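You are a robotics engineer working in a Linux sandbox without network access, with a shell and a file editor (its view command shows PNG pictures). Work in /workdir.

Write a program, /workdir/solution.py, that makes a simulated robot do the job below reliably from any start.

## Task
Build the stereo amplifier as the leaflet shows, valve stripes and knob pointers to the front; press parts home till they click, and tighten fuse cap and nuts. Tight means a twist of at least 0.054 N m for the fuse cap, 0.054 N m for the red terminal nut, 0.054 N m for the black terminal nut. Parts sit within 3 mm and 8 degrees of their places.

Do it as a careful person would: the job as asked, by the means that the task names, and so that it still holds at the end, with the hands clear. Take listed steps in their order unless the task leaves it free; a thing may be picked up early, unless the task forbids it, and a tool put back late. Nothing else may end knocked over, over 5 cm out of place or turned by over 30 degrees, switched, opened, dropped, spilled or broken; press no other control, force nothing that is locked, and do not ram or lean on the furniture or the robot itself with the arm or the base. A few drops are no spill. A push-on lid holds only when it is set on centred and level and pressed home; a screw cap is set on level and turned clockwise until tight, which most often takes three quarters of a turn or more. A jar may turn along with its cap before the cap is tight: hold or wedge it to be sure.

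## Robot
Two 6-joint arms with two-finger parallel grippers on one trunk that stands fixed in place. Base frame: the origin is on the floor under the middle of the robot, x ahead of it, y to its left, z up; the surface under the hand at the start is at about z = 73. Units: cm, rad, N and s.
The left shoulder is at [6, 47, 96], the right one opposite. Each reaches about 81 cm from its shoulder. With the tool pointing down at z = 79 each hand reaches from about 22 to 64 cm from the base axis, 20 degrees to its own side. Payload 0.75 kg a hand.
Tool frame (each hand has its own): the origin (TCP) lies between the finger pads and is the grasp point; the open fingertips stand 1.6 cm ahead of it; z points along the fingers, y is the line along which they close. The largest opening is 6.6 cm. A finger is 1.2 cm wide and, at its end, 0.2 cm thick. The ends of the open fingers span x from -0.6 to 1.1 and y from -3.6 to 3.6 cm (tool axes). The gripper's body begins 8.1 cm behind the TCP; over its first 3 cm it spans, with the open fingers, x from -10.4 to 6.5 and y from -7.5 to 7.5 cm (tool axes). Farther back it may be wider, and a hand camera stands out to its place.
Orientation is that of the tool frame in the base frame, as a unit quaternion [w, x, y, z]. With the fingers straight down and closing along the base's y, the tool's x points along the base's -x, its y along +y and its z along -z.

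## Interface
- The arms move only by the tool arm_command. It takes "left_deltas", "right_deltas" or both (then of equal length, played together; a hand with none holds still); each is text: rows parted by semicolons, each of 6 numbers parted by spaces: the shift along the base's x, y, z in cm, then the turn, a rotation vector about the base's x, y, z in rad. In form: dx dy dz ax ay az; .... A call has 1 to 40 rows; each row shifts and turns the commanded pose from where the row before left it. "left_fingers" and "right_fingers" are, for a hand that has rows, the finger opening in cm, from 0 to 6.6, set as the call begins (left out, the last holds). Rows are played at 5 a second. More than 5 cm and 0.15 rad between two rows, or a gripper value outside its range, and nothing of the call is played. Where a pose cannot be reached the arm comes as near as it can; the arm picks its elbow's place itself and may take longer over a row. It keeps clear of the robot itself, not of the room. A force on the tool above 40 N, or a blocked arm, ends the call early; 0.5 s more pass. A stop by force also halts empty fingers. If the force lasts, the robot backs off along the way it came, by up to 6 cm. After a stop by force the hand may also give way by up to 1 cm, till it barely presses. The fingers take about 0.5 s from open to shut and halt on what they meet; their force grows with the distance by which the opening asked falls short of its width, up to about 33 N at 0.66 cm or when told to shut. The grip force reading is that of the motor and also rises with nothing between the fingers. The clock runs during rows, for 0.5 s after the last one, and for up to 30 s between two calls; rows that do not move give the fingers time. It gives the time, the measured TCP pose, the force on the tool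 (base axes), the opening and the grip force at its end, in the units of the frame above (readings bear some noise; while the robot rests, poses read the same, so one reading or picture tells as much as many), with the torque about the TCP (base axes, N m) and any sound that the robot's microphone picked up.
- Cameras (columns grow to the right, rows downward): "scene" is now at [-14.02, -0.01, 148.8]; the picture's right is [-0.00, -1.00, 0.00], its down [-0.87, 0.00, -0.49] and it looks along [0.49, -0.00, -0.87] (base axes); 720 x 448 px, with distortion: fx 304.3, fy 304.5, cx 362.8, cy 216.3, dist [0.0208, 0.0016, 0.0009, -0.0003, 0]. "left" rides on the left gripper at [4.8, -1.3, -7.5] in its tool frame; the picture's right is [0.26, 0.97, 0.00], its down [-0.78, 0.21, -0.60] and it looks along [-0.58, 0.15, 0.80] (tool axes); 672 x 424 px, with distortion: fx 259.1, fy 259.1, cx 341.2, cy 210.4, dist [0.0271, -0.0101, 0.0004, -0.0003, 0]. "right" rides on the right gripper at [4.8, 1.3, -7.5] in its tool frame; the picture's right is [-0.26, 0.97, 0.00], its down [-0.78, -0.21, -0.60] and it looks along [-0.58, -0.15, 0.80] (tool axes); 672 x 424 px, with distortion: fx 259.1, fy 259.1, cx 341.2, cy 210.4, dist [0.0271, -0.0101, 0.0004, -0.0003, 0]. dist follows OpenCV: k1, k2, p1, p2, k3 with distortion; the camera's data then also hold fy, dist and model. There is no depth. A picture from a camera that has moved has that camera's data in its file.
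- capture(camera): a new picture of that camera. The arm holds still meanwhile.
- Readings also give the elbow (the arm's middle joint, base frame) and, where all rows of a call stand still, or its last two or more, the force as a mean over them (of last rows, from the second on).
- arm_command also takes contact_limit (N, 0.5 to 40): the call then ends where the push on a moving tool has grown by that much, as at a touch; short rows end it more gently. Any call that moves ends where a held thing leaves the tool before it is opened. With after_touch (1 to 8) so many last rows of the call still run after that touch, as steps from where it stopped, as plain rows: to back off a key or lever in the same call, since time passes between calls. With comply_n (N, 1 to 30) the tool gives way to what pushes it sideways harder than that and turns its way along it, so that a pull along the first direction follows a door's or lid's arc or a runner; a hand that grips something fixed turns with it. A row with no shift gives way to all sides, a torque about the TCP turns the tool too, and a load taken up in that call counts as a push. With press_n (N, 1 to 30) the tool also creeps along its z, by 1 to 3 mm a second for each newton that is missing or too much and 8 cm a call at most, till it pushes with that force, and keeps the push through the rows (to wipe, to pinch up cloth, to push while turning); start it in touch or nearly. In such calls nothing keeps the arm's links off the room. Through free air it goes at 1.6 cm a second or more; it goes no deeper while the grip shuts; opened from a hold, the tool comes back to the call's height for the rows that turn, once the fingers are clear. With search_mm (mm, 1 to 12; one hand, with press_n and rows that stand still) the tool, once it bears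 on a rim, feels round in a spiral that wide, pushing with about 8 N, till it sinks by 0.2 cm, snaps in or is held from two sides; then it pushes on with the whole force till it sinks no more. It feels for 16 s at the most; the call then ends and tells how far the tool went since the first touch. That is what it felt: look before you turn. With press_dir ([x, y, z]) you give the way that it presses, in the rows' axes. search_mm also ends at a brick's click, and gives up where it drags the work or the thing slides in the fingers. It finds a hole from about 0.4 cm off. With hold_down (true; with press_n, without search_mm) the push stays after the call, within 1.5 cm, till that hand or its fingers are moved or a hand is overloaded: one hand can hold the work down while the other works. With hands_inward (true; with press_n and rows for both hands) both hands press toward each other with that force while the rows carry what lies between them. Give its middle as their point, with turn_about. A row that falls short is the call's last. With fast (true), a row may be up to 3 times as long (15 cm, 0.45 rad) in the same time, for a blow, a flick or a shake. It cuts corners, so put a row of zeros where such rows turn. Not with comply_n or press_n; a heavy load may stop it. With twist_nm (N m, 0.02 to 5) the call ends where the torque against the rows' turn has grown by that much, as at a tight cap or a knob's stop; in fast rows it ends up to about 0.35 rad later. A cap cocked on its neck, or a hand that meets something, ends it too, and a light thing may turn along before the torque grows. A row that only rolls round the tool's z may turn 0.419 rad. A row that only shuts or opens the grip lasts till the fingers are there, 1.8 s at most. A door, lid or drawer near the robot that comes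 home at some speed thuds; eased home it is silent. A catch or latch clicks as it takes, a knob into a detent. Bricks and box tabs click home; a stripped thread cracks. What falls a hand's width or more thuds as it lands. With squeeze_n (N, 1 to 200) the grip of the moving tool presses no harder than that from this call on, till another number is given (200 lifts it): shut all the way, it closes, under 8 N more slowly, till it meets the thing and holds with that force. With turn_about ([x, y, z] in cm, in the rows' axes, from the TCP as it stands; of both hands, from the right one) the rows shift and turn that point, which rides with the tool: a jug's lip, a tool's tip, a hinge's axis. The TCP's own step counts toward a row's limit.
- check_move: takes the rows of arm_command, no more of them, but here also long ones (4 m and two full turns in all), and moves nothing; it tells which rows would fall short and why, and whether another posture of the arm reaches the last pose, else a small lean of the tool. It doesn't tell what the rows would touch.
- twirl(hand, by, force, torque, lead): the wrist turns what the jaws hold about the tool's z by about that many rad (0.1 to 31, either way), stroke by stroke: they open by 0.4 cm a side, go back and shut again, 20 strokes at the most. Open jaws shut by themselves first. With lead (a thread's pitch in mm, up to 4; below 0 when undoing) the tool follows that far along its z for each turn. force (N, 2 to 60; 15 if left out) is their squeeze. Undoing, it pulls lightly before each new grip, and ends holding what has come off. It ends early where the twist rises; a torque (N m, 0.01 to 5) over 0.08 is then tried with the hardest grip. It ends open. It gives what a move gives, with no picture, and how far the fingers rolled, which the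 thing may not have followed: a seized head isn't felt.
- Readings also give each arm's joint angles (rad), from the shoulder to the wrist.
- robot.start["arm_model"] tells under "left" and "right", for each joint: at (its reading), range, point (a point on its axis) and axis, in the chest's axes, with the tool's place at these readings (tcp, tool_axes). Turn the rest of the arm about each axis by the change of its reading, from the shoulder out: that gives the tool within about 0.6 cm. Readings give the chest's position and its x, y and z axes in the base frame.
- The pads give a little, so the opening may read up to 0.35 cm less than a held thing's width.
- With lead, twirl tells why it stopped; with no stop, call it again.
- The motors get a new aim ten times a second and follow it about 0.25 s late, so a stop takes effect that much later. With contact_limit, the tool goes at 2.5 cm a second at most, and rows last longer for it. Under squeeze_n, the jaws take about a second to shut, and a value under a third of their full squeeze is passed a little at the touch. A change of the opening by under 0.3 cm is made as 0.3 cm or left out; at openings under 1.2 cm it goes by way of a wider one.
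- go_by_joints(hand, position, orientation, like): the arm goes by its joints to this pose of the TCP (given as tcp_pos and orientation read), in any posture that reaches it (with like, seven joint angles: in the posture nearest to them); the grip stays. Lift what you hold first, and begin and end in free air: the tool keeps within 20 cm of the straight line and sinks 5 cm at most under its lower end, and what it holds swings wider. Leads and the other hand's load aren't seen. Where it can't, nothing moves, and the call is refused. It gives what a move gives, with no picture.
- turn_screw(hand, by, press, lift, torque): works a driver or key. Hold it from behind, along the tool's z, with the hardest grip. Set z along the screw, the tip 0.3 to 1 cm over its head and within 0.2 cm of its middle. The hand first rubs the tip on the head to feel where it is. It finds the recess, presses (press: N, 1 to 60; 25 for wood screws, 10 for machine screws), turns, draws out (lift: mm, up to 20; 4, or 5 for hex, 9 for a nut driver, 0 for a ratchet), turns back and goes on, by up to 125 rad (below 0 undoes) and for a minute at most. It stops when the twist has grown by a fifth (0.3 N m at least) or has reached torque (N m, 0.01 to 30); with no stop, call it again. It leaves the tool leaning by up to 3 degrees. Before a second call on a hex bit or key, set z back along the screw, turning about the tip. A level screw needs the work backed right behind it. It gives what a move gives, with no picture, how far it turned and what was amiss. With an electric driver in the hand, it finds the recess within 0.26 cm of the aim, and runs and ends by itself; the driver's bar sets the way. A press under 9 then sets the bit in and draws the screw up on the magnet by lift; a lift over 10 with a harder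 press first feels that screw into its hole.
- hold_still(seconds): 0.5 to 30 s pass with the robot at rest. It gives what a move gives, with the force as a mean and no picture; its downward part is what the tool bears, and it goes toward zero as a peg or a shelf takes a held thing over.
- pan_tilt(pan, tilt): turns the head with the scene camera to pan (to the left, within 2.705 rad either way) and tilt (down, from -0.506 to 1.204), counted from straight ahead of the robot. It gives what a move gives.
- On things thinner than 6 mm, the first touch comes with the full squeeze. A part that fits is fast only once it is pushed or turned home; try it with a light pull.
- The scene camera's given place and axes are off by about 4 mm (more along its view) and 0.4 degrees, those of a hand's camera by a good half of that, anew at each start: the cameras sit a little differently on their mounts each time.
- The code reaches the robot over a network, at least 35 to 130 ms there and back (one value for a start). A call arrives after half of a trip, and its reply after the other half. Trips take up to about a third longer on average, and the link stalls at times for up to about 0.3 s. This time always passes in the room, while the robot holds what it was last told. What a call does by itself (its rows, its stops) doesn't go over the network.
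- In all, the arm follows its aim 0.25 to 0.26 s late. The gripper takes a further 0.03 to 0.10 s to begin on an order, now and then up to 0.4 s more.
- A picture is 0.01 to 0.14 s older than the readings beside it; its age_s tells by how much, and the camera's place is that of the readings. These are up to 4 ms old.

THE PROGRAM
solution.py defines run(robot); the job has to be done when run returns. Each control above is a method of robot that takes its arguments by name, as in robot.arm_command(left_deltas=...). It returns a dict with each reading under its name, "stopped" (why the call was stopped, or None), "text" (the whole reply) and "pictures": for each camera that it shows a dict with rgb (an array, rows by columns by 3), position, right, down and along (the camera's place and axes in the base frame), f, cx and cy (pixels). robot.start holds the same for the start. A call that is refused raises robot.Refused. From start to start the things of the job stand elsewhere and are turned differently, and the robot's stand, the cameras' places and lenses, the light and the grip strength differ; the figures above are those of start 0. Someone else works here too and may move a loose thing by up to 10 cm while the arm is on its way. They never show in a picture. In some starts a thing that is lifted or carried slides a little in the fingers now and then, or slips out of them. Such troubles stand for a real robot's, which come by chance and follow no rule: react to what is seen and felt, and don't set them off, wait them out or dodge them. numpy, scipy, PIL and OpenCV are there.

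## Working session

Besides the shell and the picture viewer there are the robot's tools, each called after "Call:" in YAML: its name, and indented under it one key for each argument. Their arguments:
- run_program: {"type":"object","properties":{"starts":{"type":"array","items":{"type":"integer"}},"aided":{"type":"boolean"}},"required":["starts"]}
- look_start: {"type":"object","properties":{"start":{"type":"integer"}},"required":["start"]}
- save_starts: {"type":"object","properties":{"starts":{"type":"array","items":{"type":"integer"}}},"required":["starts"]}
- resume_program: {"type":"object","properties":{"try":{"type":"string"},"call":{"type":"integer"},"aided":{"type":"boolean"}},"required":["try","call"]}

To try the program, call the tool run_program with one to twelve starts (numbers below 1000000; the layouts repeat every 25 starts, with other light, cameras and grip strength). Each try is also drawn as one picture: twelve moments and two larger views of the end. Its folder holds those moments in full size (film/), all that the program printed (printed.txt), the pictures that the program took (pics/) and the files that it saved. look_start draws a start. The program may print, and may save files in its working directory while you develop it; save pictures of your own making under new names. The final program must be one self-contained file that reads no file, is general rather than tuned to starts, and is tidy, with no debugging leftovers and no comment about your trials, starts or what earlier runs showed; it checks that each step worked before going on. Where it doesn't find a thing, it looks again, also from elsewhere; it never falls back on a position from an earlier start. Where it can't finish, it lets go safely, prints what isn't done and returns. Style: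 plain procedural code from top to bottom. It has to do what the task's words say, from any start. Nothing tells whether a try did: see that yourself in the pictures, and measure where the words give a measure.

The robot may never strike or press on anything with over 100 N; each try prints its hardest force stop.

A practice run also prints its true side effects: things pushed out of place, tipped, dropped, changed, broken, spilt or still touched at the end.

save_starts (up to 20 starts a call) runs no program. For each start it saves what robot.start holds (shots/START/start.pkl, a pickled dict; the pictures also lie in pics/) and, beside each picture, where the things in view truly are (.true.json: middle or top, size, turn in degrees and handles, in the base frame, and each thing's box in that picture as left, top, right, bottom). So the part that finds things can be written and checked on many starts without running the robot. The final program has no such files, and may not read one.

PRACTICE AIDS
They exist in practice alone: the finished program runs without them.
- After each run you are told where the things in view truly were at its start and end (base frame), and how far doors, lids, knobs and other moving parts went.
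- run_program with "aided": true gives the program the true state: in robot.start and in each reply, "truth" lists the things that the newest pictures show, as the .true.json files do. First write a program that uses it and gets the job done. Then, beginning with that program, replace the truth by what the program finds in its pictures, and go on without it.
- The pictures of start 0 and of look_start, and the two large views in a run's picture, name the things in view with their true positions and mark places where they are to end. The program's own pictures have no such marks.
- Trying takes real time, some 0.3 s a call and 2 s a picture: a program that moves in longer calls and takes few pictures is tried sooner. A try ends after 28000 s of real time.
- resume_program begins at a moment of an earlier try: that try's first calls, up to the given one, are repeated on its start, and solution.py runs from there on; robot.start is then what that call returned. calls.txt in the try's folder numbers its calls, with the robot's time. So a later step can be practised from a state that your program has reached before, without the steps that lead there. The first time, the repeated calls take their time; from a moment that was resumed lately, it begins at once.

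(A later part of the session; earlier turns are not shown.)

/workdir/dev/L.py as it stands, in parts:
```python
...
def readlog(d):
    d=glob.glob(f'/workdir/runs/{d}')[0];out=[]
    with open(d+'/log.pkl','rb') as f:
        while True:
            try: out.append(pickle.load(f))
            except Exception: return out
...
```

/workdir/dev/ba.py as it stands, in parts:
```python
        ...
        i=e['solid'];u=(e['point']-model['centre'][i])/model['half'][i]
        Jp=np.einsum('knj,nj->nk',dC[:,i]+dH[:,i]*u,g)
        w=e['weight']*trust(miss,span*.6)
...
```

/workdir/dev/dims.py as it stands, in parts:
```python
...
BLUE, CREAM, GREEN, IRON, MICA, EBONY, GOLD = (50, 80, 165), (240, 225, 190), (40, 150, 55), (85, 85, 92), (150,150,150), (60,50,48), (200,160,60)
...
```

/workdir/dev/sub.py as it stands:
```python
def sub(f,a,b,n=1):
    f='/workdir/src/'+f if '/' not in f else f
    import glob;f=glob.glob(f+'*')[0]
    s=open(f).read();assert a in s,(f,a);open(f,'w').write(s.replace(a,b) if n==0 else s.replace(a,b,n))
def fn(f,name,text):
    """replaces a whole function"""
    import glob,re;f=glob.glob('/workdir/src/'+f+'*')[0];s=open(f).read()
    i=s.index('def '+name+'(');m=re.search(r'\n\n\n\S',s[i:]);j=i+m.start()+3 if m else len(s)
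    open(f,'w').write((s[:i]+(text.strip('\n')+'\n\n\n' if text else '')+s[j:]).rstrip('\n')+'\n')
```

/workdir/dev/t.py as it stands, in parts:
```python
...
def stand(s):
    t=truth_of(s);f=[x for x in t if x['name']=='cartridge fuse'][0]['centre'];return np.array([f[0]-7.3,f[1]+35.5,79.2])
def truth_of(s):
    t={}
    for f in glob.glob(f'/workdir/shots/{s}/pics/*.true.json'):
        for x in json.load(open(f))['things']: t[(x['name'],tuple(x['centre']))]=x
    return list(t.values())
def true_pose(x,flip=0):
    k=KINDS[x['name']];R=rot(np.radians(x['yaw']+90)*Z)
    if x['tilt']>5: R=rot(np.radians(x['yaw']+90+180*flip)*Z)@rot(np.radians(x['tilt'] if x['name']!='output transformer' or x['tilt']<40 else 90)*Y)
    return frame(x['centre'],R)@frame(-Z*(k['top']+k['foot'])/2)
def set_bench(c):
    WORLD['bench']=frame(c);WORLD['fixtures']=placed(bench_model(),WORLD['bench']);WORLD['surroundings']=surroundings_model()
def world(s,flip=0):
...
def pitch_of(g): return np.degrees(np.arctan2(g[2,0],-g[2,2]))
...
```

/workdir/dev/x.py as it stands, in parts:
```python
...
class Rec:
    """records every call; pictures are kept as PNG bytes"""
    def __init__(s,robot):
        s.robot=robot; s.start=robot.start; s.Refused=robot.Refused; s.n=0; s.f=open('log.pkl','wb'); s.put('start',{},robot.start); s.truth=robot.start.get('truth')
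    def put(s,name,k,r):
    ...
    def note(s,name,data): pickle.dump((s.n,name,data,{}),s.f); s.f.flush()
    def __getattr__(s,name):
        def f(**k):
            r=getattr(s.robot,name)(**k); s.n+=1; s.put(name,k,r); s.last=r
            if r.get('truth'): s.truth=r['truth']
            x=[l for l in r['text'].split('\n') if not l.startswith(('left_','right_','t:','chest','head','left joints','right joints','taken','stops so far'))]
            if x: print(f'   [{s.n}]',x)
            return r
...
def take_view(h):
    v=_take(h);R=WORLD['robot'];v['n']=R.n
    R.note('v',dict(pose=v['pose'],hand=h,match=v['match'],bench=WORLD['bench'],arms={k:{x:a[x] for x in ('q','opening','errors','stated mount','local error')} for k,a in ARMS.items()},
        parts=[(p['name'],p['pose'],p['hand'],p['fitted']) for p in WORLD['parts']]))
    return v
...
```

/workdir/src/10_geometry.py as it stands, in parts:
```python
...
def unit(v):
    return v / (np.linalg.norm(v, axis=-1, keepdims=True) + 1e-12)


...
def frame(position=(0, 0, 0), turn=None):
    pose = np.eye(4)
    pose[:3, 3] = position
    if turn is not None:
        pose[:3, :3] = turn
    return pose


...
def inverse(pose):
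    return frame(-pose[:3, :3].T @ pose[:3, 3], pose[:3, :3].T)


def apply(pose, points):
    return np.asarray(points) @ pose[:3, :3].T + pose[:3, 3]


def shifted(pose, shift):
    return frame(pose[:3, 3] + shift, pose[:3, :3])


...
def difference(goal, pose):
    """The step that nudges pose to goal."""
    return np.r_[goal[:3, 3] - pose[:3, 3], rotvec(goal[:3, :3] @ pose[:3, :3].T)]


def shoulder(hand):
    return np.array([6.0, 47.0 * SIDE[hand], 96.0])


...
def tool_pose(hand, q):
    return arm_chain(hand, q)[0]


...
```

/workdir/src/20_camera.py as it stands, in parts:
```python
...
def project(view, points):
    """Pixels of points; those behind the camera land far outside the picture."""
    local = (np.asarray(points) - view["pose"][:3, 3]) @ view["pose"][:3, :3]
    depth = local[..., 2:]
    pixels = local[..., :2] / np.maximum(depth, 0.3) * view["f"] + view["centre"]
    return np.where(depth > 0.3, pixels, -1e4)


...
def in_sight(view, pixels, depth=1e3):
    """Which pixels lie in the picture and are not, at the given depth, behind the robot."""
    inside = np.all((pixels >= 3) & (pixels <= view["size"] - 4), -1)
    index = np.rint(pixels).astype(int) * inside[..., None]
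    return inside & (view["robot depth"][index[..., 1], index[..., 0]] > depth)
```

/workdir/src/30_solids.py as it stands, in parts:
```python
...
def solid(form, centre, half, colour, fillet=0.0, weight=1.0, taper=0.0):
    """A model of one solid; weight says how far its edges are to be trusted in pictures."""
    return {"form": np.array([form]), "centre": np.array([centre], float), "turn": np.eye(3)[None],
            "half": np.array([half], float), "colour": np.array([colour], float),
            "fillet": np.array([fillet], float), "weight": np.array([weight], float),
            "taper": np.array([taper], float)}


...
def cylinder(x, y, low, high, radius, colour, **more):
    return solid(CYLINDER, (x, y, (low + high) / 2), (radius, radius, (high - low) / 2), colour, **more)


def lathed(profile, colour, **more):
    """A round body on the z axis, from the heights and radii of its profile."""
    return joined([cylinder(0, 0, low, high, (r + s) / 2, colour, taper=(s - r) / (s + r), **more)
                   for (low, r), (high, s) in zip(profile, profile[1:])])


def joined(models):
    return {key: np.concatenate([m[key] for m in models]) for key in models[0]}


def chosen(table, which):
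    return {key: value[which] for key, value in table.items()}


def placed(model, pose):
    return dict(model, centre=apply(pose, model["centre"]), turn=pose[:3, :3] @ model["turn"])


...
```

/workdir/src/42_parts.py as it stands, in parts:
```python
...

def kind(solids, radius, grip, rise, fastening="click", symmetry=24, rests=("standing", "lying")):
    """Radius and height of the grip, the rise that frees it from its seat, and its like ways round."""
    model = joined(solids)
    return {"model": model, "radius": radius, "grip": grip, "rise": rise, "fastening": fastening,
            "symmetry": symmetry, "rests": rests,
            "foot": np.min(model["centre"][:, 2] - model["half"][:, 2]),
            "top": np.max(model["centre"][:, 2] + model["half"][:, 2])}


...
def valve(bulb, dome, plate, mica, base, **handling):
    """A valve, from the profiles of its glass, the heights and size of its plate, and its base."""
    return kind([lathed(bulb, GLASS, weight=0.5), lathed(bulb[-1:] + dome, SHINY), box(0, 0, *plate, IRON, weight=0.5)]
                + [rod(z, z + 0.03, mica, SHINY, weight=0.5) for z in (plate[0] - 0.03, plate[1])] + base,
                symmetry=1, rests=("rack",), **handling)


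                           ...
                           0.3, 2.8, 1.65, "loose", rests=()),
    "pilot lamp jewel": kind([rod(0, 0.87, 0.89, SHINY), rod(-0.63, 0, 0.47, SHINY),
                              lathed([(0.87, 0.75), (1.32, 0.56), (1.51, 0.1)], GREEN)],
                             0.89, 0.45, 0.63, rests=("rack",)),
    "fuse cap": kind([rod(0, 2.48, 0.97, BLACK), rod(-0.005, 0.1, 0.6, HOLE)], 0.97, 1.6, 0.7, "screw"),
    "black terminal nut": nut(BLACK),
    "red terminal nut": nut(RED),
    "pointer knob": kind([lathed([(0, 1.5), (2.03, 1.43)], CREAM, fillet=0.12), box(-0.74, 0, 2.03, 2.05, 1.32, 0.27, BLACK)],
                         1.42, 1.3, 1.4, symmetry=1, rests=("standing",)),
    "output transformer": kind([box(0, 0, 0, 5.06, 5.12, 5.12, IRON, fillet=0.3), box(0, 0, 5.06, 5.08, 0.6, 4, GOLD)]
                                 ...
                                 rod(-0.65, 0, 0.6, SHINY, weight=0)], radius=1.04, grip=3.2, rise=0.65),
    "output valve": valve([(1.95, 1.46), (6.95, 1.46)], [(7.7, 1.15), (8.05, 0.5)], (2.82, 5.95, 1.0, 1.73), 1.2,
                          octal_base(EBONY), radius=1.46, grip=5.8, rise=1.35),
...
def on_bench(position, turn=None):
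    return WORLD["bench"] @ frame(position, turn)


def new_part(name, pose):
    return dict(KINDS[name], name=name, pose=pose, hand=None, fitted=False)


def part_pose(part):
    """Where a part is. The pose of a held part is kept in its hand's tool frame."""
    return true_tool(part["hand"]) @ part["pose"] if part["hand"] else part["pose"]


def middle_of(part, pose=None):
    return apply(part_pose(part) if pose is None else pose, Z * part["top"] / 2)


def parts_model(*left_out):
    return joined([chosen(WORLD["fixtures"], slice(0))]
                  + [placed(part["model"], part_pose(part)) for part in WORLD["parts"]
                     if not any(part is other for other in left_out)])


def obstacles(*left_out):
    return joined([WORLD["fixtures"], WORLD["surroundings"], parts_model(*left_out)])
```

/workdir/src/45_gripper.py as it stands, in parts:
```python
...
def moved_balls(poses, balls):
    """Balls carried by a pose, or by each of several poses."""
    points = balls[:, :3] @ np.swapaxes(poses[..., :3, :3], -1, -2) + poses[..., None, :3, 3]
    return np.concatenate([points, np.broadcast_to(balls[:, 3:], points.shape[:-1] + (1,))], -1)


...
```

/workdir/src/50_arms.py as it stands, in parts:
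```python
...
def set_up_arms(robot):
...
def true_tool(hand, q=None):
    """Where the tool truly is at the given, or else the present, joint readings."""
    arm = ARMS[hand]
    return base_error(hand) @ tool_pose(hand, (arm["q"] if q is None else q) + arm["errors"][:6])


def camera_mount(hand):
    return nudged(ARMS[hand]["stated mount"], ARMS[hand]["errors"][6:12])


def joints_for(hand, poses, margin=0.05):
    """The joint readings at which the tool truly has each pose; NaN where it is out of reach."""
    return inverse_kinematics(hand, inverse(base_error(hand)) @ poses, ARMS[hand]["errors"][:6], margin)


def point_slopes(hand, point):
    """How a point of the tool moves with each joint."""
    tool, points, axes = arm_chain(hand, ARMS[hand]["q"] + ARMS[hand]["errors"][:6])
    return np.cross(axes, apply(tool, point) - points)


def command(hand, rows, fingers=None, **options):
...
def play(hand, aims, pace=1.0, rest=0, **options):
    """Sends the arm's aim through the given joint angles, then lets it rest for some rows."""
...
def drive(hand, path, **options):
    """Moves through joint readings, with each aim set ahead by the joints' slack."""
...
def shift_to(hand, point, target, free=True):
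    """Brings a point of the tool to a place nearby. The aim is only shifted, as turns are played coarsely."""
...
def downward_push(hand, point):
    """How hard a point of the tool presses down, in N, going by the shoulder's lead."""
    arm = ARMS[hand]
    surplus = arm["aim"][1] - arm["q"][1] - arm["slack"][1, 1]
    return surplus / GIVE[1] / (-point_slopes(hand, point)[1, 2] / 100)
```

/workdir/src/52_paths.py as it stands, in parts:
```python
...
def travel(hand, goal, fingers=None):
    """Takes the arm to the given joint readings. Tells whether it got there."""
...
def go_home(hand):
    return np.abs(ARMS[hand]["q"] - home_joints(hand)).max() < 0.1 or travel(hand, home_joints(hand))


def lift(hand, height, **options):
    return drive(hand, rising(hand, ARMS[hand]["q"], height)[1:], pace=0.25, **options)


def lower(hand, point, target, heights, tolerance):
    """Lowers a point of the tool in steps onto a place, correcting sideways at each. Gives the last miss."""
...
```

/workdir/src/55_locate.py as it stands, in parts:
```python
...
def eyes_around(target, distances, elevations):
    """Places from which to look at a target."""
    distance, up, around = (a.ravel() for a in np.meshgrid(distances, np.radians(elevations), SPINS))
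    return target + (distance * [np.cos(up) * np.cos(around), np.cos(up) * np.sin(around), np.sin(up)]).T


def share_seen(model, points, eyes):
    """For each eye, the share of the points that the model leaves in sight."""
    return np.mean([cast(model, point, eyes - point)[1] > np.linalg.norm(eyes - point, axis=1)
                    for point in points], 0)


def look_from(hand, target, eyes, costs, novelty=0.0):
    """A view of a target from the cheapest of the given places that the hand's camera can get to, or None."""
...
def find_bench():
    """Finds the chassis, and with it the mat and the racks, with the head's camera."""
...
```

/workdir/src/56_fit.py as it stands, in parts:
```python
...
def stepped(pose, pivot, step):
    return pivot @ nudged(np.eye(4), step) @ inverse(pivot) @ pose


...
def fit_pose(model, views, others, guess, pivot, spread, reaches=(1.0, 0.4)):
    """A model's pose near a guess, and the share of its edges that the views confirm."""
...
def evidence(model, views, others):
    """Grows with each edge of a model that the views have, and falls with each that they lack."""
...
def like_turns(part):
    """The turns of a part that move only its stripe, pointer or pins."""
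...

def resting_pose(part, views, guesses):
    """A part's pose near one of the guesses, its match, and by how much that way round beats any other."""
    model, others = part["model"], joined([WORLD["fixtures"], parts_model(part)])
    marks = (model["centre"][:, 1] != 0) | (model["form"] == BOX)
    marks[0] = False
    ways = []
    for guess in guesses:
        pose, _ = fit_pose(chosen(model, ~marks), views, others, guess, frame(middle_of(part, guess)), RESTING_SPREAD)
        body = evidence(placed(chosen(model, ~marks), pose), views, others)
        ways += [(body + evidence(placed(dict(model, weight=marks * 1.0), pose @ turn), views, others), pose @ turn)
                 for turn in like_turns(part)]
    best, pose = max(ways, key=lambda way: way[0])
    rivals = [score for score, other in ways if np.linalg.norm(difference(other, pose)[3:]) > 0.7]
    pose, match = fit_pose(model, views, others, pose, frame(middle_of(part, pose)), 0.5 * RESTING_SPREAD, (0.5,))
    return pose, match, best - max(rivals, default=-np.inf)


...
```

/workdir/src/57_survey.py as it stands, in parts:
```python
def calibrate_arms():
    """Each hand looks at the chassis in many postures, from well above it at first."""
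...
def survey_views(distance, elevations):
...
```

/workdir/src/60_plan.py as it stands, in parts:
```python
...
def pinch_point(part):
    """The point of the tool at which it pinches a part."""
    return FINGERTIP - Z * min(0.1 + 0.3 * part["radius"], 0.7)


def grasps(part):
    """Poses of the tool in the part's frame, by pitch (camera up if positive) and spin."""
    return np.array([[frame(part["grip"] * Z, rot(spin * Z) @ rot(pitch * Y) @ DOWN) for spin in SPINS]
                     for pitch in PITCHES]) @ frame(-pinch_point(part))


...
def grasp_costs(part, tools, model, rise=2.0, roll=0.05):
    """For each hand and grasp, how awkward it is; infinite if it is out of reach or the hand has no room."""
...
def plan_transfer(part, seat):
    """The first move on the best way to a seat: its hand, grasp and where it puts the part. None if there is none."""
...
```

View /tmp/m.png

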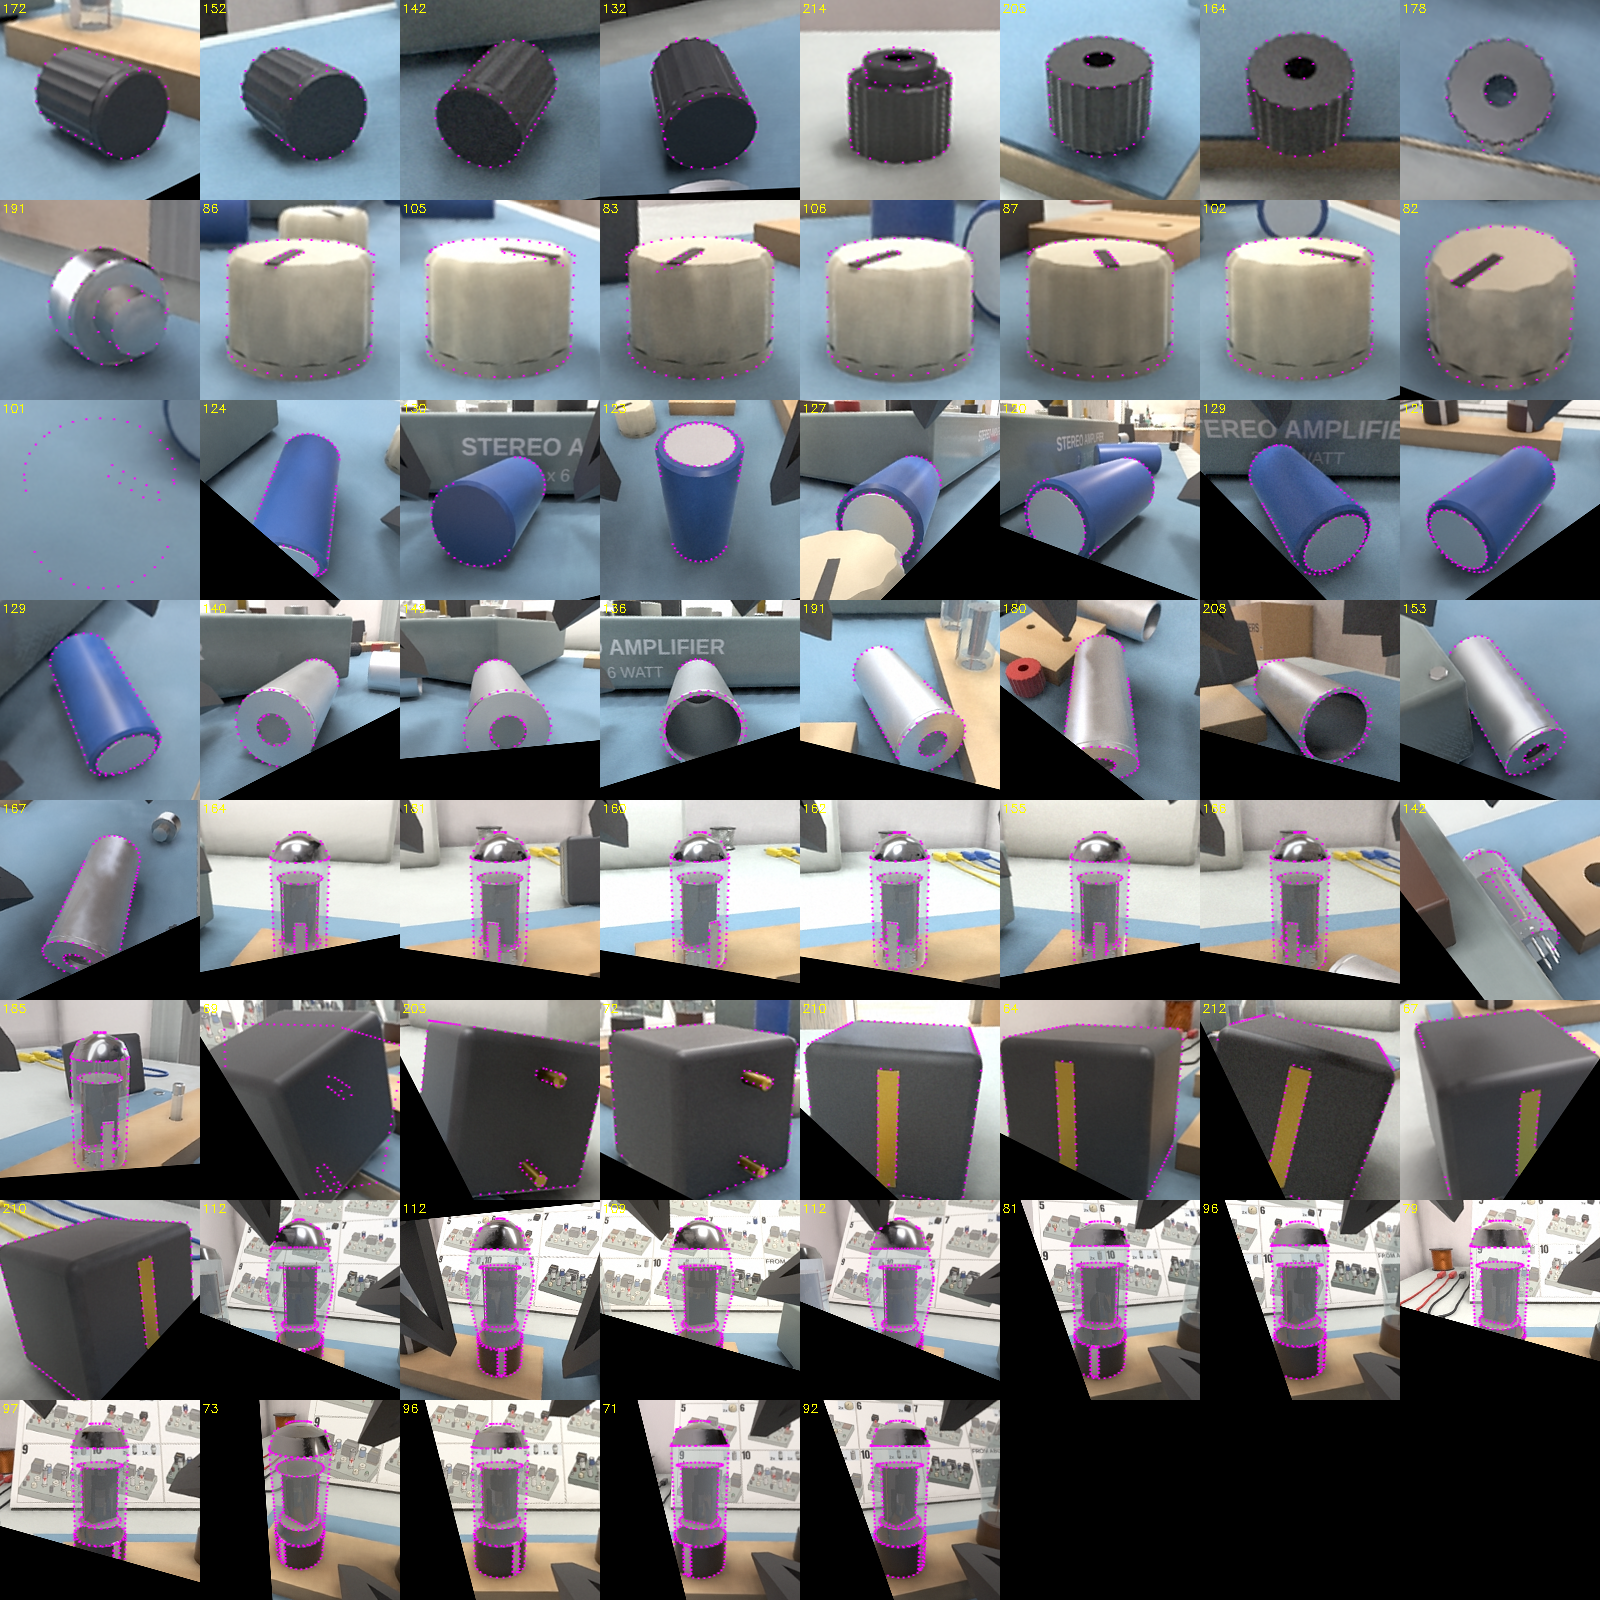

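```bash
cd /workdir/dev && python3 - <<'E'
import re
s=open('dims.py').read()
s=re.sub(r"'knob':.*\n","'knob':'[lathed([(0,~1.5),(~1.85,~1.45),(~2.0,~1.3)],CREAM),solid(BOX,(~-.74,0,~2.03),(~.66,~.13,.005),BLACK)]',\n",s)
s=re.sub(r"'output valve':.*\n","'output valve':'[cylinder(0,0,0,~1.95,~1.53,EBONY),lathed([(~6.8,~1.47),(~7.6,~1.2),(~7.9,~.5)],SHINY),box(0,0,2.82,5.9,~1,~1.75,IRON,weight=.5),cylinder(0,0,1.95,6.8,~1.45,GLASS,weight=.5),box(-1.58,0,~.1,~1.95,.02,~.45,WHITE)]+[cylinder(0,0,z,z+.03,~1.2,SHINY,weight=.5) for z in (~2.8,~5.9)]',\n",s)
open('dims.py','w').write(s)
E
python3 dims.py knob 'output valve'
```

```text
knob [lathed([(0,1.48),(1.92,1.43),(2.11,1.28)],CREAM),solid(BOX,(-0.73,0,2.12),(0.66,0.13,.005),BLACK)] 
    [0.63 0.62 0.16 0.6  0.65 0.62] z [73.98 74.   73.99 73.99 73.99 73.99] []
output valve [cylinder(0,0,0,1.99,1.53,EBONY),lathed([(6.80,1.46),(7.62,1.20),(7.92,0.51)],SHINY),box(0,0,2.82,5.9,0.99,1.73,IRON,weight=.5),cylinder(0,0,1.95,6.8,1.46,GLASS,weight=.5),box(-1.58,0,0.19,2.01,.02,0.43,WHITE)]+[cylinder(0,0,z,z+.03,1.21,SHINY,weight=.5) for z in (2.77,5.94)] 
    [0.31 0.44 0.53 0.57 0.51 0.55] z [75.59 75.6  75.63 75.64 75.63 75.64] [[7.16, 39.02], [7.34, 31.49], [7.3, 38.95], [7.29, 31.48], [7.31, 38.96], [7.31, 31.47]]
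```

```bash
cd /workdir/dev && python3 - <<'E'
from sub import *
sub('42','''kind([lathed([(0, 1.5), (2.03, 1.43)], CREAM, fillet=0.12), box(-0.74, 0, 2.03, 2.05, 1.32, 0.27, BLACK)],
                         1.42, 1.3,''','''kind([lathed([(0, 1.48), (1.92, 1.43), (2.09, 1.28)], CREAM),
                          box(-0.73, 0, 2.09, 2.11, 1.32, 0.26, BLACK)], 1.45, 1.3,''')
sub('42','valve([(1.95, 1.46), (6.95, 1.46)], [(7.7, 1.15), (8.05, 0.5)]','valve([(1.95, 1.46), (6.8, 1.46)], [(7.62, 1.2), (7.92, 0.5)]')
fn('56','resting_pose','''def resting_pose(part, views):
    """A part's pose, whichever way round it is; its match; and by how much that way round beats any other."""
    model, others = part["model"], joined([WORLD["fixtures"], parts_model(part)])
    marks = (model["centre"][:, 1] != 0) | (model["form"] == BOX)
    marks[0] = False
    upright = part["symmetry"] == 1 and part["pose"][2, 2] > 0.9
    fits, guess = [], part["pose"]
    for _ in range(1 if upright or part["symmetry"] == 2 or not part["rests"] else 3):
        fits.append(fit_pose(chosen(model, ~marks), views, others, guess, frame(middle_of(part, guess)),
                             RESTING_SPREAD)[0])
        guess = fits[-1] @ frame(Z * (part["top"] + part["foot"]), rot(np.pi * Y))
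    ways = []
    for pose in fits[-2:]:
        body = evidence(placed(chosen(model, ~marks), pose), views, others)
        ways += [(body + evidence(placed(dict(model, weight=marks * 1.0), pose @ turn), views, others), pose @ turn)
                 for turn in like_turns(part)]
    best, pose = max(ways, key=lambda way: way[0])
    rivals = [score for score, other in ways if np.linalg.norm(difference(other, pose)[3:]) > 0.7]
    pose, match = fit_pose(model, views, others, pose, frame(middle_of(part, pose)), 0.5 * RESTING_SPREAD, (0.5,))
    return pose, match, best - max(rivals, default=-np.inf)
''')
fn('56','flipped','')
E
cd .. && cat > src/62_inspect.py <<'E'
# ---------------------------------------------------------------------------
# Looking at a part closely, where it rests and in the hand.
# ---------------------------------------------------------------------------

# How far a part may shift and turn in the fingers, about the tool's axes.
GRIP_SPREAD = np.array([0.25, 0.06, 0.25, 0.03, 0.12, 0.03])


def axis_points(part, shares):
    return apply(part_pose(part), np.outer(shares, Z * part["top"]))


def look_closely(part, views):
    """One more view of a resting part, from a new direction that tells which way round it is."""
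    target = middle_of(part)
    distance = 7 + part["top"] + 1.5 * part["radius"]
    eyes = eyes_around(target, (distance, distance + 5), (20, 35, 50, 70))
    ways = unit(eyes - target)
    local = ways @ part["pose"][:3, :3]
    telling = -local[:, 0] if part["name"].endswith("valve") else np.abs(local[:, 2])
    costs = (0.2 * np.linalg.norm(eyes - target, axis=1) - 2.5 * np.minimum(telling, 0.8)
             - 4 * share_seen(obstacles(part), axis_points(part, (0.1, 0.5, 1)), eyes))
    for view in views:
        costs += 3 * np.exp(-np.sum((ways - unit(view["pose"][:3, 3] - target)) ** 2, 1) / 0.4)
    for hand in sorted(SIDE, key=lambda hand: np.linalg.norm(shoulder(hand) - target)):
        go_home(OTHER[hand])
        view = look_from(hand, target, eyes, costs)
        if view:
            return [view]
    return []


def inspect(part):
    """Finds out just how a part rests. Tells whether it is where it was thought to be."""
    views = look_closely(part, [])
    for _ in range(4 if views else 0):
        views += look_closely(part, views)
        pose, match, margin = resting_pose(part, views)
        log("inspect", part, pose, views, match, margin)
        if match < 0.35:
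            return False
        part["pose"] = pose
        if margin > 15:
            break
    return bool(views)


def watch(part):
    """A view of a held part's foot from the free hand, across the holding hand's line of sight."""
    hand, target = part["hand"], part_pose(part)[:3, 3]
    balls = moved_balls(true_tool(hand), SHUT_HAND + ARMS[hand]["opening"] * HAND_SPREAD)
    model = joined([obstacles(part)] + [solid(BALL, ball[:3], [ball[3]] * 3, SHINY) for ball in balls])
    eyes = eyes_around(target, (11, 14, 18, 23), (12, 22, 35, 50))
    own = unit((true_tool(hand) @ camera_mount(hand))[:3, 3] - target)
    points = np.vstack([axis_points(part, (0, 0.25, 0.5)), target + part["radius"] * np.array([X, Y, -X, -Y])])
    costs = (0.2 * np.linalg.norm(eyes - target, axis=1) + 2 * (unit(eyes - target) @ own) ** 2
             - 6 * share_seen(model, points, eyes))
    return look_from(OTHER[hand], target + 0.2 * part["top"] * Z, eyes, costs)


def measure_in_hand(part, views, pitches=(0,), spread=GRIP_SPREAD):
    """Fits a held part's pose to views taken where the hand now is. Tells whether they show the part."""
    tool = true_tool(part["hand"])
    pivot, others = tool @ frame(pinch_point(part)), joined([WORLD["fixtures"], parts_model(part)])
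    pose, match = max((fit_pose(part["model"], views, others, stepped(part_pose(part), pivot, np.r_[0, 0, 0, pitch * Y]),
                                pivot, spread) for pitch in pitches), key=lambda fit: fit[1])
    log("held", part, pose, views, match)
    if match > 0.25:
        part["pose"] = inverse(tool) @ pose
    return match > 0.25
E
cat > src/65_handle.py <<'E'
# ---------------------------------------------------------------------------
# Taking, placing and pressing parts.
# ---------------------------------------------------------------------------

def loose_opening(part):
    return min(2 * (part["radius"] + FINGER_GAP), WIDE_OPEN)


def grips(hand, part):
    return -0.45 < ARMS[hand]["opening"] - 2 * part["radius"] < 0.35 and ARMS[hand]["opening"] > 0.25


def clearing_height(part, tool):
    """How far a tool must rise for its fingertips to be above a part."""
    model = placed(part["model"], part_pose(part))
    top = np.max(model["centre"][:, 2] + np.einsum("nj,nj->n", np.abs(model["turn"][:, 2]), model["half"]))
    return max(top - apply(tool, FINGERTIP)[2], 0) + 0.8


def stairs(height):
    return np.r_[np.arange(height - 0.3, 0.7, -1.5), 0.4, 0]


def pick_up(part, hand, grasp):
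    """Takes a part, after a last look that it is still there. Tells whether the hand holds it."""
    arm, point = ARMS[hand], pinch_point(part)
    height = clearing_height(part, part["pose"] @ grasp)
    above = joints_for(hand, shifted(part["pose"] @ grasp, height * Z))
    if not (go_home(OTHER[hand]) and travel(hand, above, loose_opening(part))):
        return False
    views = [take_view(hand)]
    pose, match = fit_pose(part["model"], views, joined([WORLD["fixtures"], parts_model(part)]), part["pose"],
                           frame(middle_of(part)), np.array([0.15, 0.15, 0.03, 0.003, 0.003, 0.03]))
    log("before", part, pose, views, match)
    if match < 0.2:
        return False
    part["pose"] = pose
    miss = lower(hand, point, apply(pose @ grasp, point), stairs(height), 0.08)
    if np.linalg.norm(miss) < 0.5:
        command(hand, [STILL] * 4, fingers=0, squeeze_n=200)
    log("grip", miss, arm["opening"])
    if not grips(hand, part):
        command(hand, [STILL] * 2, fingers=loose_opening(part))
        lift(hand, height)
        return False
    part.update(pose=inverse(grasp), hand=hand)
    arm["load"] = part
    lift(hand, 4.0)
    return True


def push_down(hand, point, goal, force):
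    """Aims the joints so that a point of the tool, kept over its place in a goal pose, pushes straight down."""
    arm = ARMS[hand]
    q = joints_for(hand, shifted(goal, Z * height_over(hand, point, goal)), -0.1)
    lead = arm["slack"].mean(0) - GIVE * point_slopes(hand, point)[:, 2] * force / 100
    lead[1] += np.ptp(arm["slack"][:, 1]) / 2 * (force > 0)
    play(hand, [(arm["q"] if np.isnan(q[0]) or not force else q) + lead], pace=0.2, rest=1)
    log("push", hand, point, goal, force)


def height_over(hand, point, goal):
    return apply(true_tool(hand), point)[2] - apply(goal, point)[2]


def sink(hand, point, goal):
    """Lowers a point of the tool toward its place in a goal pose till it bears on something. Gives the height left."""
    height, stalls = height_over(hand, point, goal), 0
    while height > -0.3 and stalls < 2:
        step = (0.25 if height < 2 else 0.5) + 0.25 * stalls
        shift_to(hand, point, apply(goal, point) + (height - step) * Z, free=False)
        before, height = height, height_over(hand, point, goal)
        stalls = stalls + 1 if before - height < 0.08 else 0
        log("sink", hand, point, goal, downward_push(hand, point))
    return height


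def press_home(hand, point, goal, forces):
    """Pushes harder and harder until something clicks, or the tool is past its goal. Tells whether it clicked."""
    clicks = WORLD["clicks"]
    for force in forces:
        if WORLD["clicks"] > clicks or height_over(hand, point, goal) < -0.7 or ARMS[hand]["force"][2] > 35:
            break
        push_down(hand, point, goal, force)
    push_down(hand, point, goal, 0)
    return WORLD["clicks"] > clicks


def let_go(part):
    hand = part["hand"]
    part.update(pose=part_pose(part), hand=None)
    ARMS[hand]["load"] = None
    command(hand, [STILL] * 3, fingers=loose_opening(part))
    lift(hand, clearing_height(part, true_tool(hand)) + 0.5)


def hover(part, place, height):
    """Joint readings at which a held part stands over a place."""
    return joints_for(part["hand"], shifted(place, height * Z) @ inverse(part["pose"]), 0)


def put(part, place, rise):
    """Lowers a held part onto a place that it enters by the given rise. Tells whether it went in."""
    hand = part["hand"]
    measure_in_hand(part, [take_view(hand)], (-0.3, 0, 0.3))
    if not travel(hand, hover(part, place, rise + 1.5)):
        return False
    watched = rise and watch(part)
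    measure_in_hand(part, [take_view(hand)] + ([watched] if watched else []))
    for attempt in range(3):
        q = hover(part, place, rise + 0.8)
        if np.isnan(q[0]) or not grips(hand, part):
            return False
        drive(hand, [q], pace=0.4, rest=2)
        lower(hand, apply(part["pose"], part["foot"] * Z), apply(place, part["foot"] * Z), (rise + 0.4,), 0.15)
        if watched:
            measure_in_hand(part, [take_view(hand), take_view(OTHER[hand])], spread=0.6 * GRIP_SPREAD)
        point = apply(part["pose"], part["foot"] * Z)
        lower(hand, point, apply(place, part["foot"] * Z), (rise + 0.2,), 0.04)
        log("hover", hand, point, place @ inverse(part["pose"]), 0)
        if sink(hand, point, place @ inverse(part["pose"])) < max(min(rise - 0.3, 0.7), 0.3):
            return True
        lift(hand, 1.0)
    return False


def press_on_top(part):
    """Presses a seated part home with the fingertips on its top. Tells whether it clicked."""
    domed = part["name"].endswith(("valve", "jewel"))
    opening = part["radius"] * (0.8 if domed else 0.9)
    top = dict(part, radius=opening / 2 - FINGER_GAP, grip=part["top"], symmetry=24)
    tools = part["pose"] @ grasps(top) @ frame(pinch_point(top) - FINGERTIP)
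    costs = grasp_costs(top, tools, obstacles(part)) + 6 * (1 + tools[..., 2, 2])
    k, pitch, spin = np.unravel_index(np.argmin(costs), costs.shape)
    hand, goal = list(SIDE)[k], tools[pitch, spin]
    if np.isinf(costs.min()) or not (go_home(OTHER[hand]) and travel(hand, joints_for(hand, shifted(goal, 2 * Z)), opening)):
        return False
    log("top", hand, np.degrees(PITCHES[pitch]))
    lower(hand, FINGERTIP, apply(goal, FINGERTIP), (1.0, 0.5), 0.1)
    sink(hand, FINGERTIP, goal)
    clicked = press_home(hand, FINGERTIP, shifted(goal, -0.5 * Z), (8, 16, 22, 27, 31, 34, 37, 40))
    lift(hand, 3.0)
    return clicked
E
cat > src/67_screw.py <<'E'
def screw_down(part):
    table, point = part["pose"] @ grasps(part), pinch_point(part)
    costs = grasp_costs(part, table, obstacles(part)) + 10 * (1 + table[..., 2, 2])
    lengths = (3, 5, 8, 12)
    runs = np.array([np.max([np.roll(costs, k, 2) for k in range(length + 1)], 0) + 20 / length for length in lengths])
    for flat in np.argsort(runs, axis=None)[:np.isfinite(runs).sum()]:
        n, k, pitch, spin = np.unravel_index(flat, runs.shape)
        hand, tools = list(SIDE)[k], table[pitch, spin - np.arange(lengths[n] + 1)]
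        path = joints_for(hand, tools)
        if np.abs(np.diff(path, axis=0)).max() < 0.6:
            break
    else:
        return False
    log("screw", hand, np.degrees(PITCHES[pitch]), lengths[n])
    height = clearing_height(part, tools[0])
    if not (go_home(OTHER[hand]) and travel(hand, joints_for(hand, shifted(tools[0], height * Z)), loose_opening(part))):
        return False
    lower(hand, point, apply(tools[0], point), stairs(height), 0.08)
    for stroke in range(1 + 72 // lengths[n]):
        command(hand, [STILL] * 5, fingers=0, squeeze_n=20)
        twists = []
        for i in range(1, len(path), 2):
            reply = drive(hand, list(path[i:i + 2]))
            twists.append(-np.array(reply[hand + "_torque"]) @ tool_pose(hand, ARMS[hand]["q"])[:3, 2])
            if twists[-1] > 0.16:
                break
        log("stroke", np.array(twists), apply(true_tool(hand), point) - apply(tools[0], point), ARMS[hand]["opening"], ARMS[hand]["force"])
        command(hand, [STILL] * 2, fingers=loose_opening(part))
        if twists[-1] > 0.16:
            break
        drive(hand, list(path[-2::-1]), rest=1)
        lower(hand, point, apply(tools[0], point), (0,), 0.1)
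    lift(hand, height + 1)
    return twists[-1] > 0.16
E
cat > dev/e.py <<'E'
from x import *
from t import *
def start_no(): return int(os.getcwd().split('start')[-1].split('_')[0])
def f1(a,n=1): return '['+' '.join(('%.'+str(n)+'f')%v for v in np.ravel(a))+']'
def log(tag,*a):
    R=WORLD['robot']
    if tag in ('inspect','held','before','seated'):
        part,pose,views=a[:3];d=difference(pose,part_pose(part))
        R.note('fit',dict(tag=tag,name=part['name'],pose=pose,guess=part_pose(part),views=[v['n'] for v in views],match=a[3],index=[p is part for p in WORLD['parts']].index(True)))
        print(' ',R.n,tag,[v['n'] for v in views],f1([v['match'] for v in views],2),'d',f1(d[:3]*10),f1(np.degrees(d[3:]),0),f1(a[3:],2))
    elif tag in ('sink','push','hover'):
        h,p,goal,f=a;T=true_tool(h)
        print('   ',R.n,tag,f1((apply(T,p)-apply(goal,p))*10),f1(np.degrees(difference(T,goal)[3:])),'%.0f'%f,'F',f1(ARMS[h]['force'],0))
    else: print(' ',R.n,tag,*[f1(x,2) if isinstance(x,np.ndarray) else '%.2f'%x if isinstance(x,float) else x for x in a])
L.log=log
def truth_line(part):
    R=WORLD['robot'];c=[x for x in R.truth or [] if x['name']==part['name']]
    if not c: return 'no truth'
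    t=min(c,key=lambda x:np.linalg.norm(x['centre']-middle_of(part)-WORLD['off']));return f"TRUE {f1(t['centre']-WORLD['bench'][:3,3]+WORLD['off'])} yaw {t['yaw']} tilt {t['tilt']} z {f1(np.array(t['foot_top_z'])-79.2)}"
def begin(robot):
    """calibration, survey, and parts from the truth"""
    sys.stdout=open('out.txt','w',1);R=Rec(robot);s=start_no()%25
    set_up_arms(R);find_bench();off=WORLD['off']=WORLD['bench'][:3,3]-stand(s)
    T=truth_of(s);WORLD['parts']=[new_part(x['name'],shifted(true_pose(x),off)) for x in T]
    calibrate_arms();views=survey_views(20,(60,75));R.note('survey',[v['n'] for v in views])
    for x in R.all_truth:
        if x['name'] not in [t['name'] for t in T]: T.append(x);WORLD['parts'].append(new_part(x['name'],shifted(true_pose(x),off)))
    for p in WORLD['parts']:
        if p['name'] in ('fuse cap','output transformer','pilot lamp jewel','black terminal nut') and p['pose'][2,2]<.99:
            m=middle_of(p);V=sorted([v for v in views if in_sight(v,project(v,m))],key=lambda v:np.linalg.norm(v['pose'][:3,3]-m))[:3];oth=joined([WORLD['fixtures'],parts_model(p)])
            if V: p['pose']=max([fit_pose(chosen(p['model'],[0]),V,oth,stepped(p['pose'],frame(m),np.r_[0,0,0,0,0,a]),frame(m),RESTING_SPREAD) for a in np.arange(0,3.1 if p['symmetry']>2 else 1.5,.5)],key=lambda a:a[1])[0]
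    print('parts',len(WORLD['parts']));return R
E
python3 - <<'E'
s=open('/workdir/dev/x.py').read()
s=s.replace("s.truth=robot.start.get('truth')","s.truth=robot.start.get('truth'); s.all_truth=[]").replace("s.truth=r['truth']","s.truth=r['truth'];s.all_truth+=r['truth']")
open('/workdir/dev/x.py','w').write(s)
E
cat > solution.py <<'E'
import sys; sys.path.insert(0,'/workdir/dev')
from e import *
import traceback
def step(name,seat):
    R=WORLD['robot'];seat=on_bench(seat)
    c=[p for p in WORLD['parts'] if p['name']==name and not p['fitted']]
    if not c: return
    part=min(c,key=lambda p:np.linalg.norm(p['pose'][:3,3]-seat[:3,3]))
    for i in range(4):
        if not inspect(part): return
        print('  ',truth_line(part))
        move=plan_transfer(part,seat)
        if not move: print('  no plan');return
        h=move['hand'];print('  plan',h,'%.0f'%pitch_of(move['grasp']),move['last'],'%.1f'%move['cost'])
        if not pick_up(part,h,move['grasp']): print('  pick failed');continue
        ok=put(part,move['place'],part['rise'] if move['last'] or 'rack' in part['rests'] else 0)
        point,goal=apply(part['pose'],part['foot']*Z),move['place']@inverse(part['pose'])
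        if not ok:
            print('  PUT FAILED');sink(h,point,goal)
        clicked=press_home(h,point,goal,(6,12,17,22,26) if ok and move['last'] and part['fastening']=='click' else (3,))
        let_go(part)
        if move['last']: break
    else: return
    part['fitted']=True
    take_view(OTHER[h]);print('  clicked',clicked,truth_line(part))
    if not ok: return
    part['pose']=move['place']
    if part['fastening']=='click' and not clicked: print('  clicked on top',press_on_top(part));look_closely(part,[]);print('  ',truth_line(part))
    if part['fastening']=='screw': print('  screwed',screw_down(part));look_closely(part,[]);print('  ',truth_line(part))
def run(robot):
    R=begin(robot)
    for name,seat in STEPS:
        print('==',name,R.n,'t',R.last['t'],'cpu %.0f'%time.process_time())
        try: step(name,seat)
        except Exception: traceback.print_exc(file=sys.stdout)
        for h in SIDE:
            if ARMS[h]['load']: let_go(ARMS[h]['load'])
    for h in SIDE: go_home(h)
E
python3 -c "
import solution"
```

```text
(no output)
```

Call:
run_program:
  starts: [5]
  aided: true

```text
start 5: the program crashed; ended at 190 s after 103 calls; force stops 0; side effects: none; picture: runs/013_start5/film.png
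truly, at the start (base frame, cm): cartridge fuse middle [45.7, -25.5, 75.6], turned -90.0 degrees; output valve middle [45.7, 49.0, 78.9], turned -115.0 degrees; rectifier valve middle [45.7, 34.0, 79.4], turned -70.0 degrees; output valve middle [45.7, 41.5, 78.9], turned -55.0 degrees; small driver valve middle [45.7, -13.0, 77.3], turned -75.0 degrees; valve shield middle [40.9, -24.3, 75.4], turned 48.0 degrees; smoothing capacitor middle [36.7, 39.0, 76.9], turned -90.0 degrees; output transformer middle [23.4, 23.9, 76.6], turned 4.0 degrees; pointer knob middle [27.7, 43.5, 75.0], turned -50.0 degrees; small driver valve middle [45.7, -19.5, 77.3], turned -120.0 degrees; valve shield middle [40.3, -12.5, 75.4], turned -31.0 degrees; smoothing capacitor middle [36.7, 32.5, 76.9], turned -90.0 degrees; output transformer middle [32.1, -36.7, 76.1], turned -90.0 degrees; pointer knob middle [27.7, 35.5, 75.0], turned -145.0 degrees; red terminal nut middle [24.4, -6.5, 74.8], turned 143.0 degrees; black terminal nut middle [42.2, -39.6, 73.8], turned 51.0 degrees
truly, at the end (base frame, cm): cartridge fuse middle [32.0, 10.1, 80.8], turned -135.0 degrees; output valve middle [45.7, 49.0, 78.9], turned -115.0 degrees; rectifier valve middle [45.7, 34.0, 79.4], turned -70.0 degrees; output valve middle [45.7, 41.5, 78.9], turned -55.0 degrees; valve shield middle [41.2, -24.2, 75.4], turned 22.0 degrees; smoothing capacitor middle [36.7, 39.0, 76.9], turned -90.0 degrees; output transformer middle [23.4, 23.9, 76.6], turned 5.0 degrees; pointer knob middle [27.7, 43.5, 75.0], turned -50.0 degrees; valve shield middle [40.4, -12.5, 75.4], turned -18.0 degrees; smoothing capacitor middle [36.7, 32.5, 76.9], turned -90.0 degrees; output transformer middle [32.1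, -36.7, 76.1], turned -90.0 degrees; pointer knob middle [27.7, 35.5, 75.0], turned -145.0 degrees; red terminal nut middle [24.4, -6.5, 74.8], turned 143.0 degrees; fuse cap middle [29.2, -26.0, 75.0], turned -27.0 degrees; pilot lamp jewel middle [44.8, -39.4, 73.9], turned -29.0 degrees; amplifier chassis middle [39.2, 10.0, 79.8], turned -90.0 degrees
Traceback (most recent call last):
  File "solution.py", line 33, in run
    print('==',name,R.n,'t',R.last['t'],'cpu %.0f'%time.process_time())
                            ~~~~~~^^^^^
KeyError: 't'
```

```bash
cd /workdir && cat runs/013_start5/out.txt | cut -c1-170; python3 - <<'E'
import sys;sys.path.insert(0,'dev')
from L import *
l=readlog('013_start5');print([list(e[3]) for e in l if e[1]=='capture'][-1])
E
sed -i "s/R.last\['t'\]/R.t/" solution.py; sed -i "s/s.last=r$/s.last=r; s.t=r.get('t') or s.__dict__.get('t',0)/" dev/x.py
```

```text
parts 17
== cartridge fuse 62 t 138.0 cpu 9
  66 inspect [64, 66] [0.75 0.76] d [0.3 -1.9 -0.1] [-4 -2 0] [0.68 inf]
   TRUE [7.3 -35.5 -3.6] yaw -90.0 tilt 0 z [-5.2 -2.0]
  plan right -25 True 1.3
  68 before [68] [0.66] d [-0.0 0.1 -0.0] [-0 0 -0] [0.70]
  72 grip [0.02 -0.07 0.03] 0.50
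  74 held [74] [0.63] d [-0.5 1.9 0.1] [4 1 0] [0.66]
  78 held [78, 77] [0.65 0.50] d [-0.2 -0.3 -0.3] [-0 0 -0] [0.61]
  82 held [81, 82] [0.63 0.50] d [-0.1 -0.1 0.4] [0 -0 -0] [0.64]
    86 hover [0.0 -0.2 19.0] [-1.0 0.1 -0.3] 0 F [-5 -12 0]
    87 sink [0.2 0.1 17.7] [-1.0 0.1 -0.2] 2 F [-5 -12 2]
    88 sink [0.4 0.5 15.9] [-0.9 0.1 -0.2] 1 F [-4 -9 2]
    89 sink [0.3 0.8 15.7] [-0.9 -0.1 -0.1] 1 F [-7 -16 2]
    90 sink [0.1 -0.2 9.7] [-0.9 -0.2 -0.0] -11 F [5 11 2]
    91 sink [-0.3 -1.1 5.4] [-0.8 -0.2 0.0] -9 F [4 12 2]
    92 sink [0.4 0.1 5.1] [-0.7 0.0 -0.2] 1 F [-6 -14 -0]
    93 sink [-0.2 0.2 2.3] [-0.5 -0.1 -0.3] -5 F [1 4 2]
    94 sink [0.0 0.4 0.6] [-0.9 0.1 -0.3] 0 F [-5 -16 1]
    95 sink [0.2 0.4 -0.2] [-0.9 0.1 -0.3] 1 F [-3 -7 3]
    96 sink [0.2 0.5 -1.3] [-0.7 -0.1 -0.3] -7 F [4 7 9]
    97 sink [0.5 0.7 -1.3] [-0.2 -0.3 -0.3] -2 F [4 10 10]
    98 sink [0.6 0.9 -1.4] [-0.1 -0.3 -0.4] 5 F [1 2 12]
    99 push [0.5 0.7 -1.3] [0.0 -0.3 -0.0] 3 F [4 9 10]
    100 push [0.4 1.0 -1.4] [0.2 -0.2 -0.1] 0 F [-1 -1 2]
  clicked False TRUE [-6.4 0.1 1.6] yaw -135.0 tilt 0 z [0.0 3.2]
['stopped', 'text', 'taken', 'truth', 'pictures']
```

```bash
cd /workdir && python3 - <<'E'
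s=open('dev/e.py').read()
s=s.replace("    for x in R.all_truth:","    if s==5: R.all_truth.append(dict(name='pilot lamp jewel',centre=[44.8,-39.4,73.9],yaw=-29,tilt=90))\n    for x in R.all_truth:")
open('dev/e.py','w').write(s)
E
```

```text
(no output)
```

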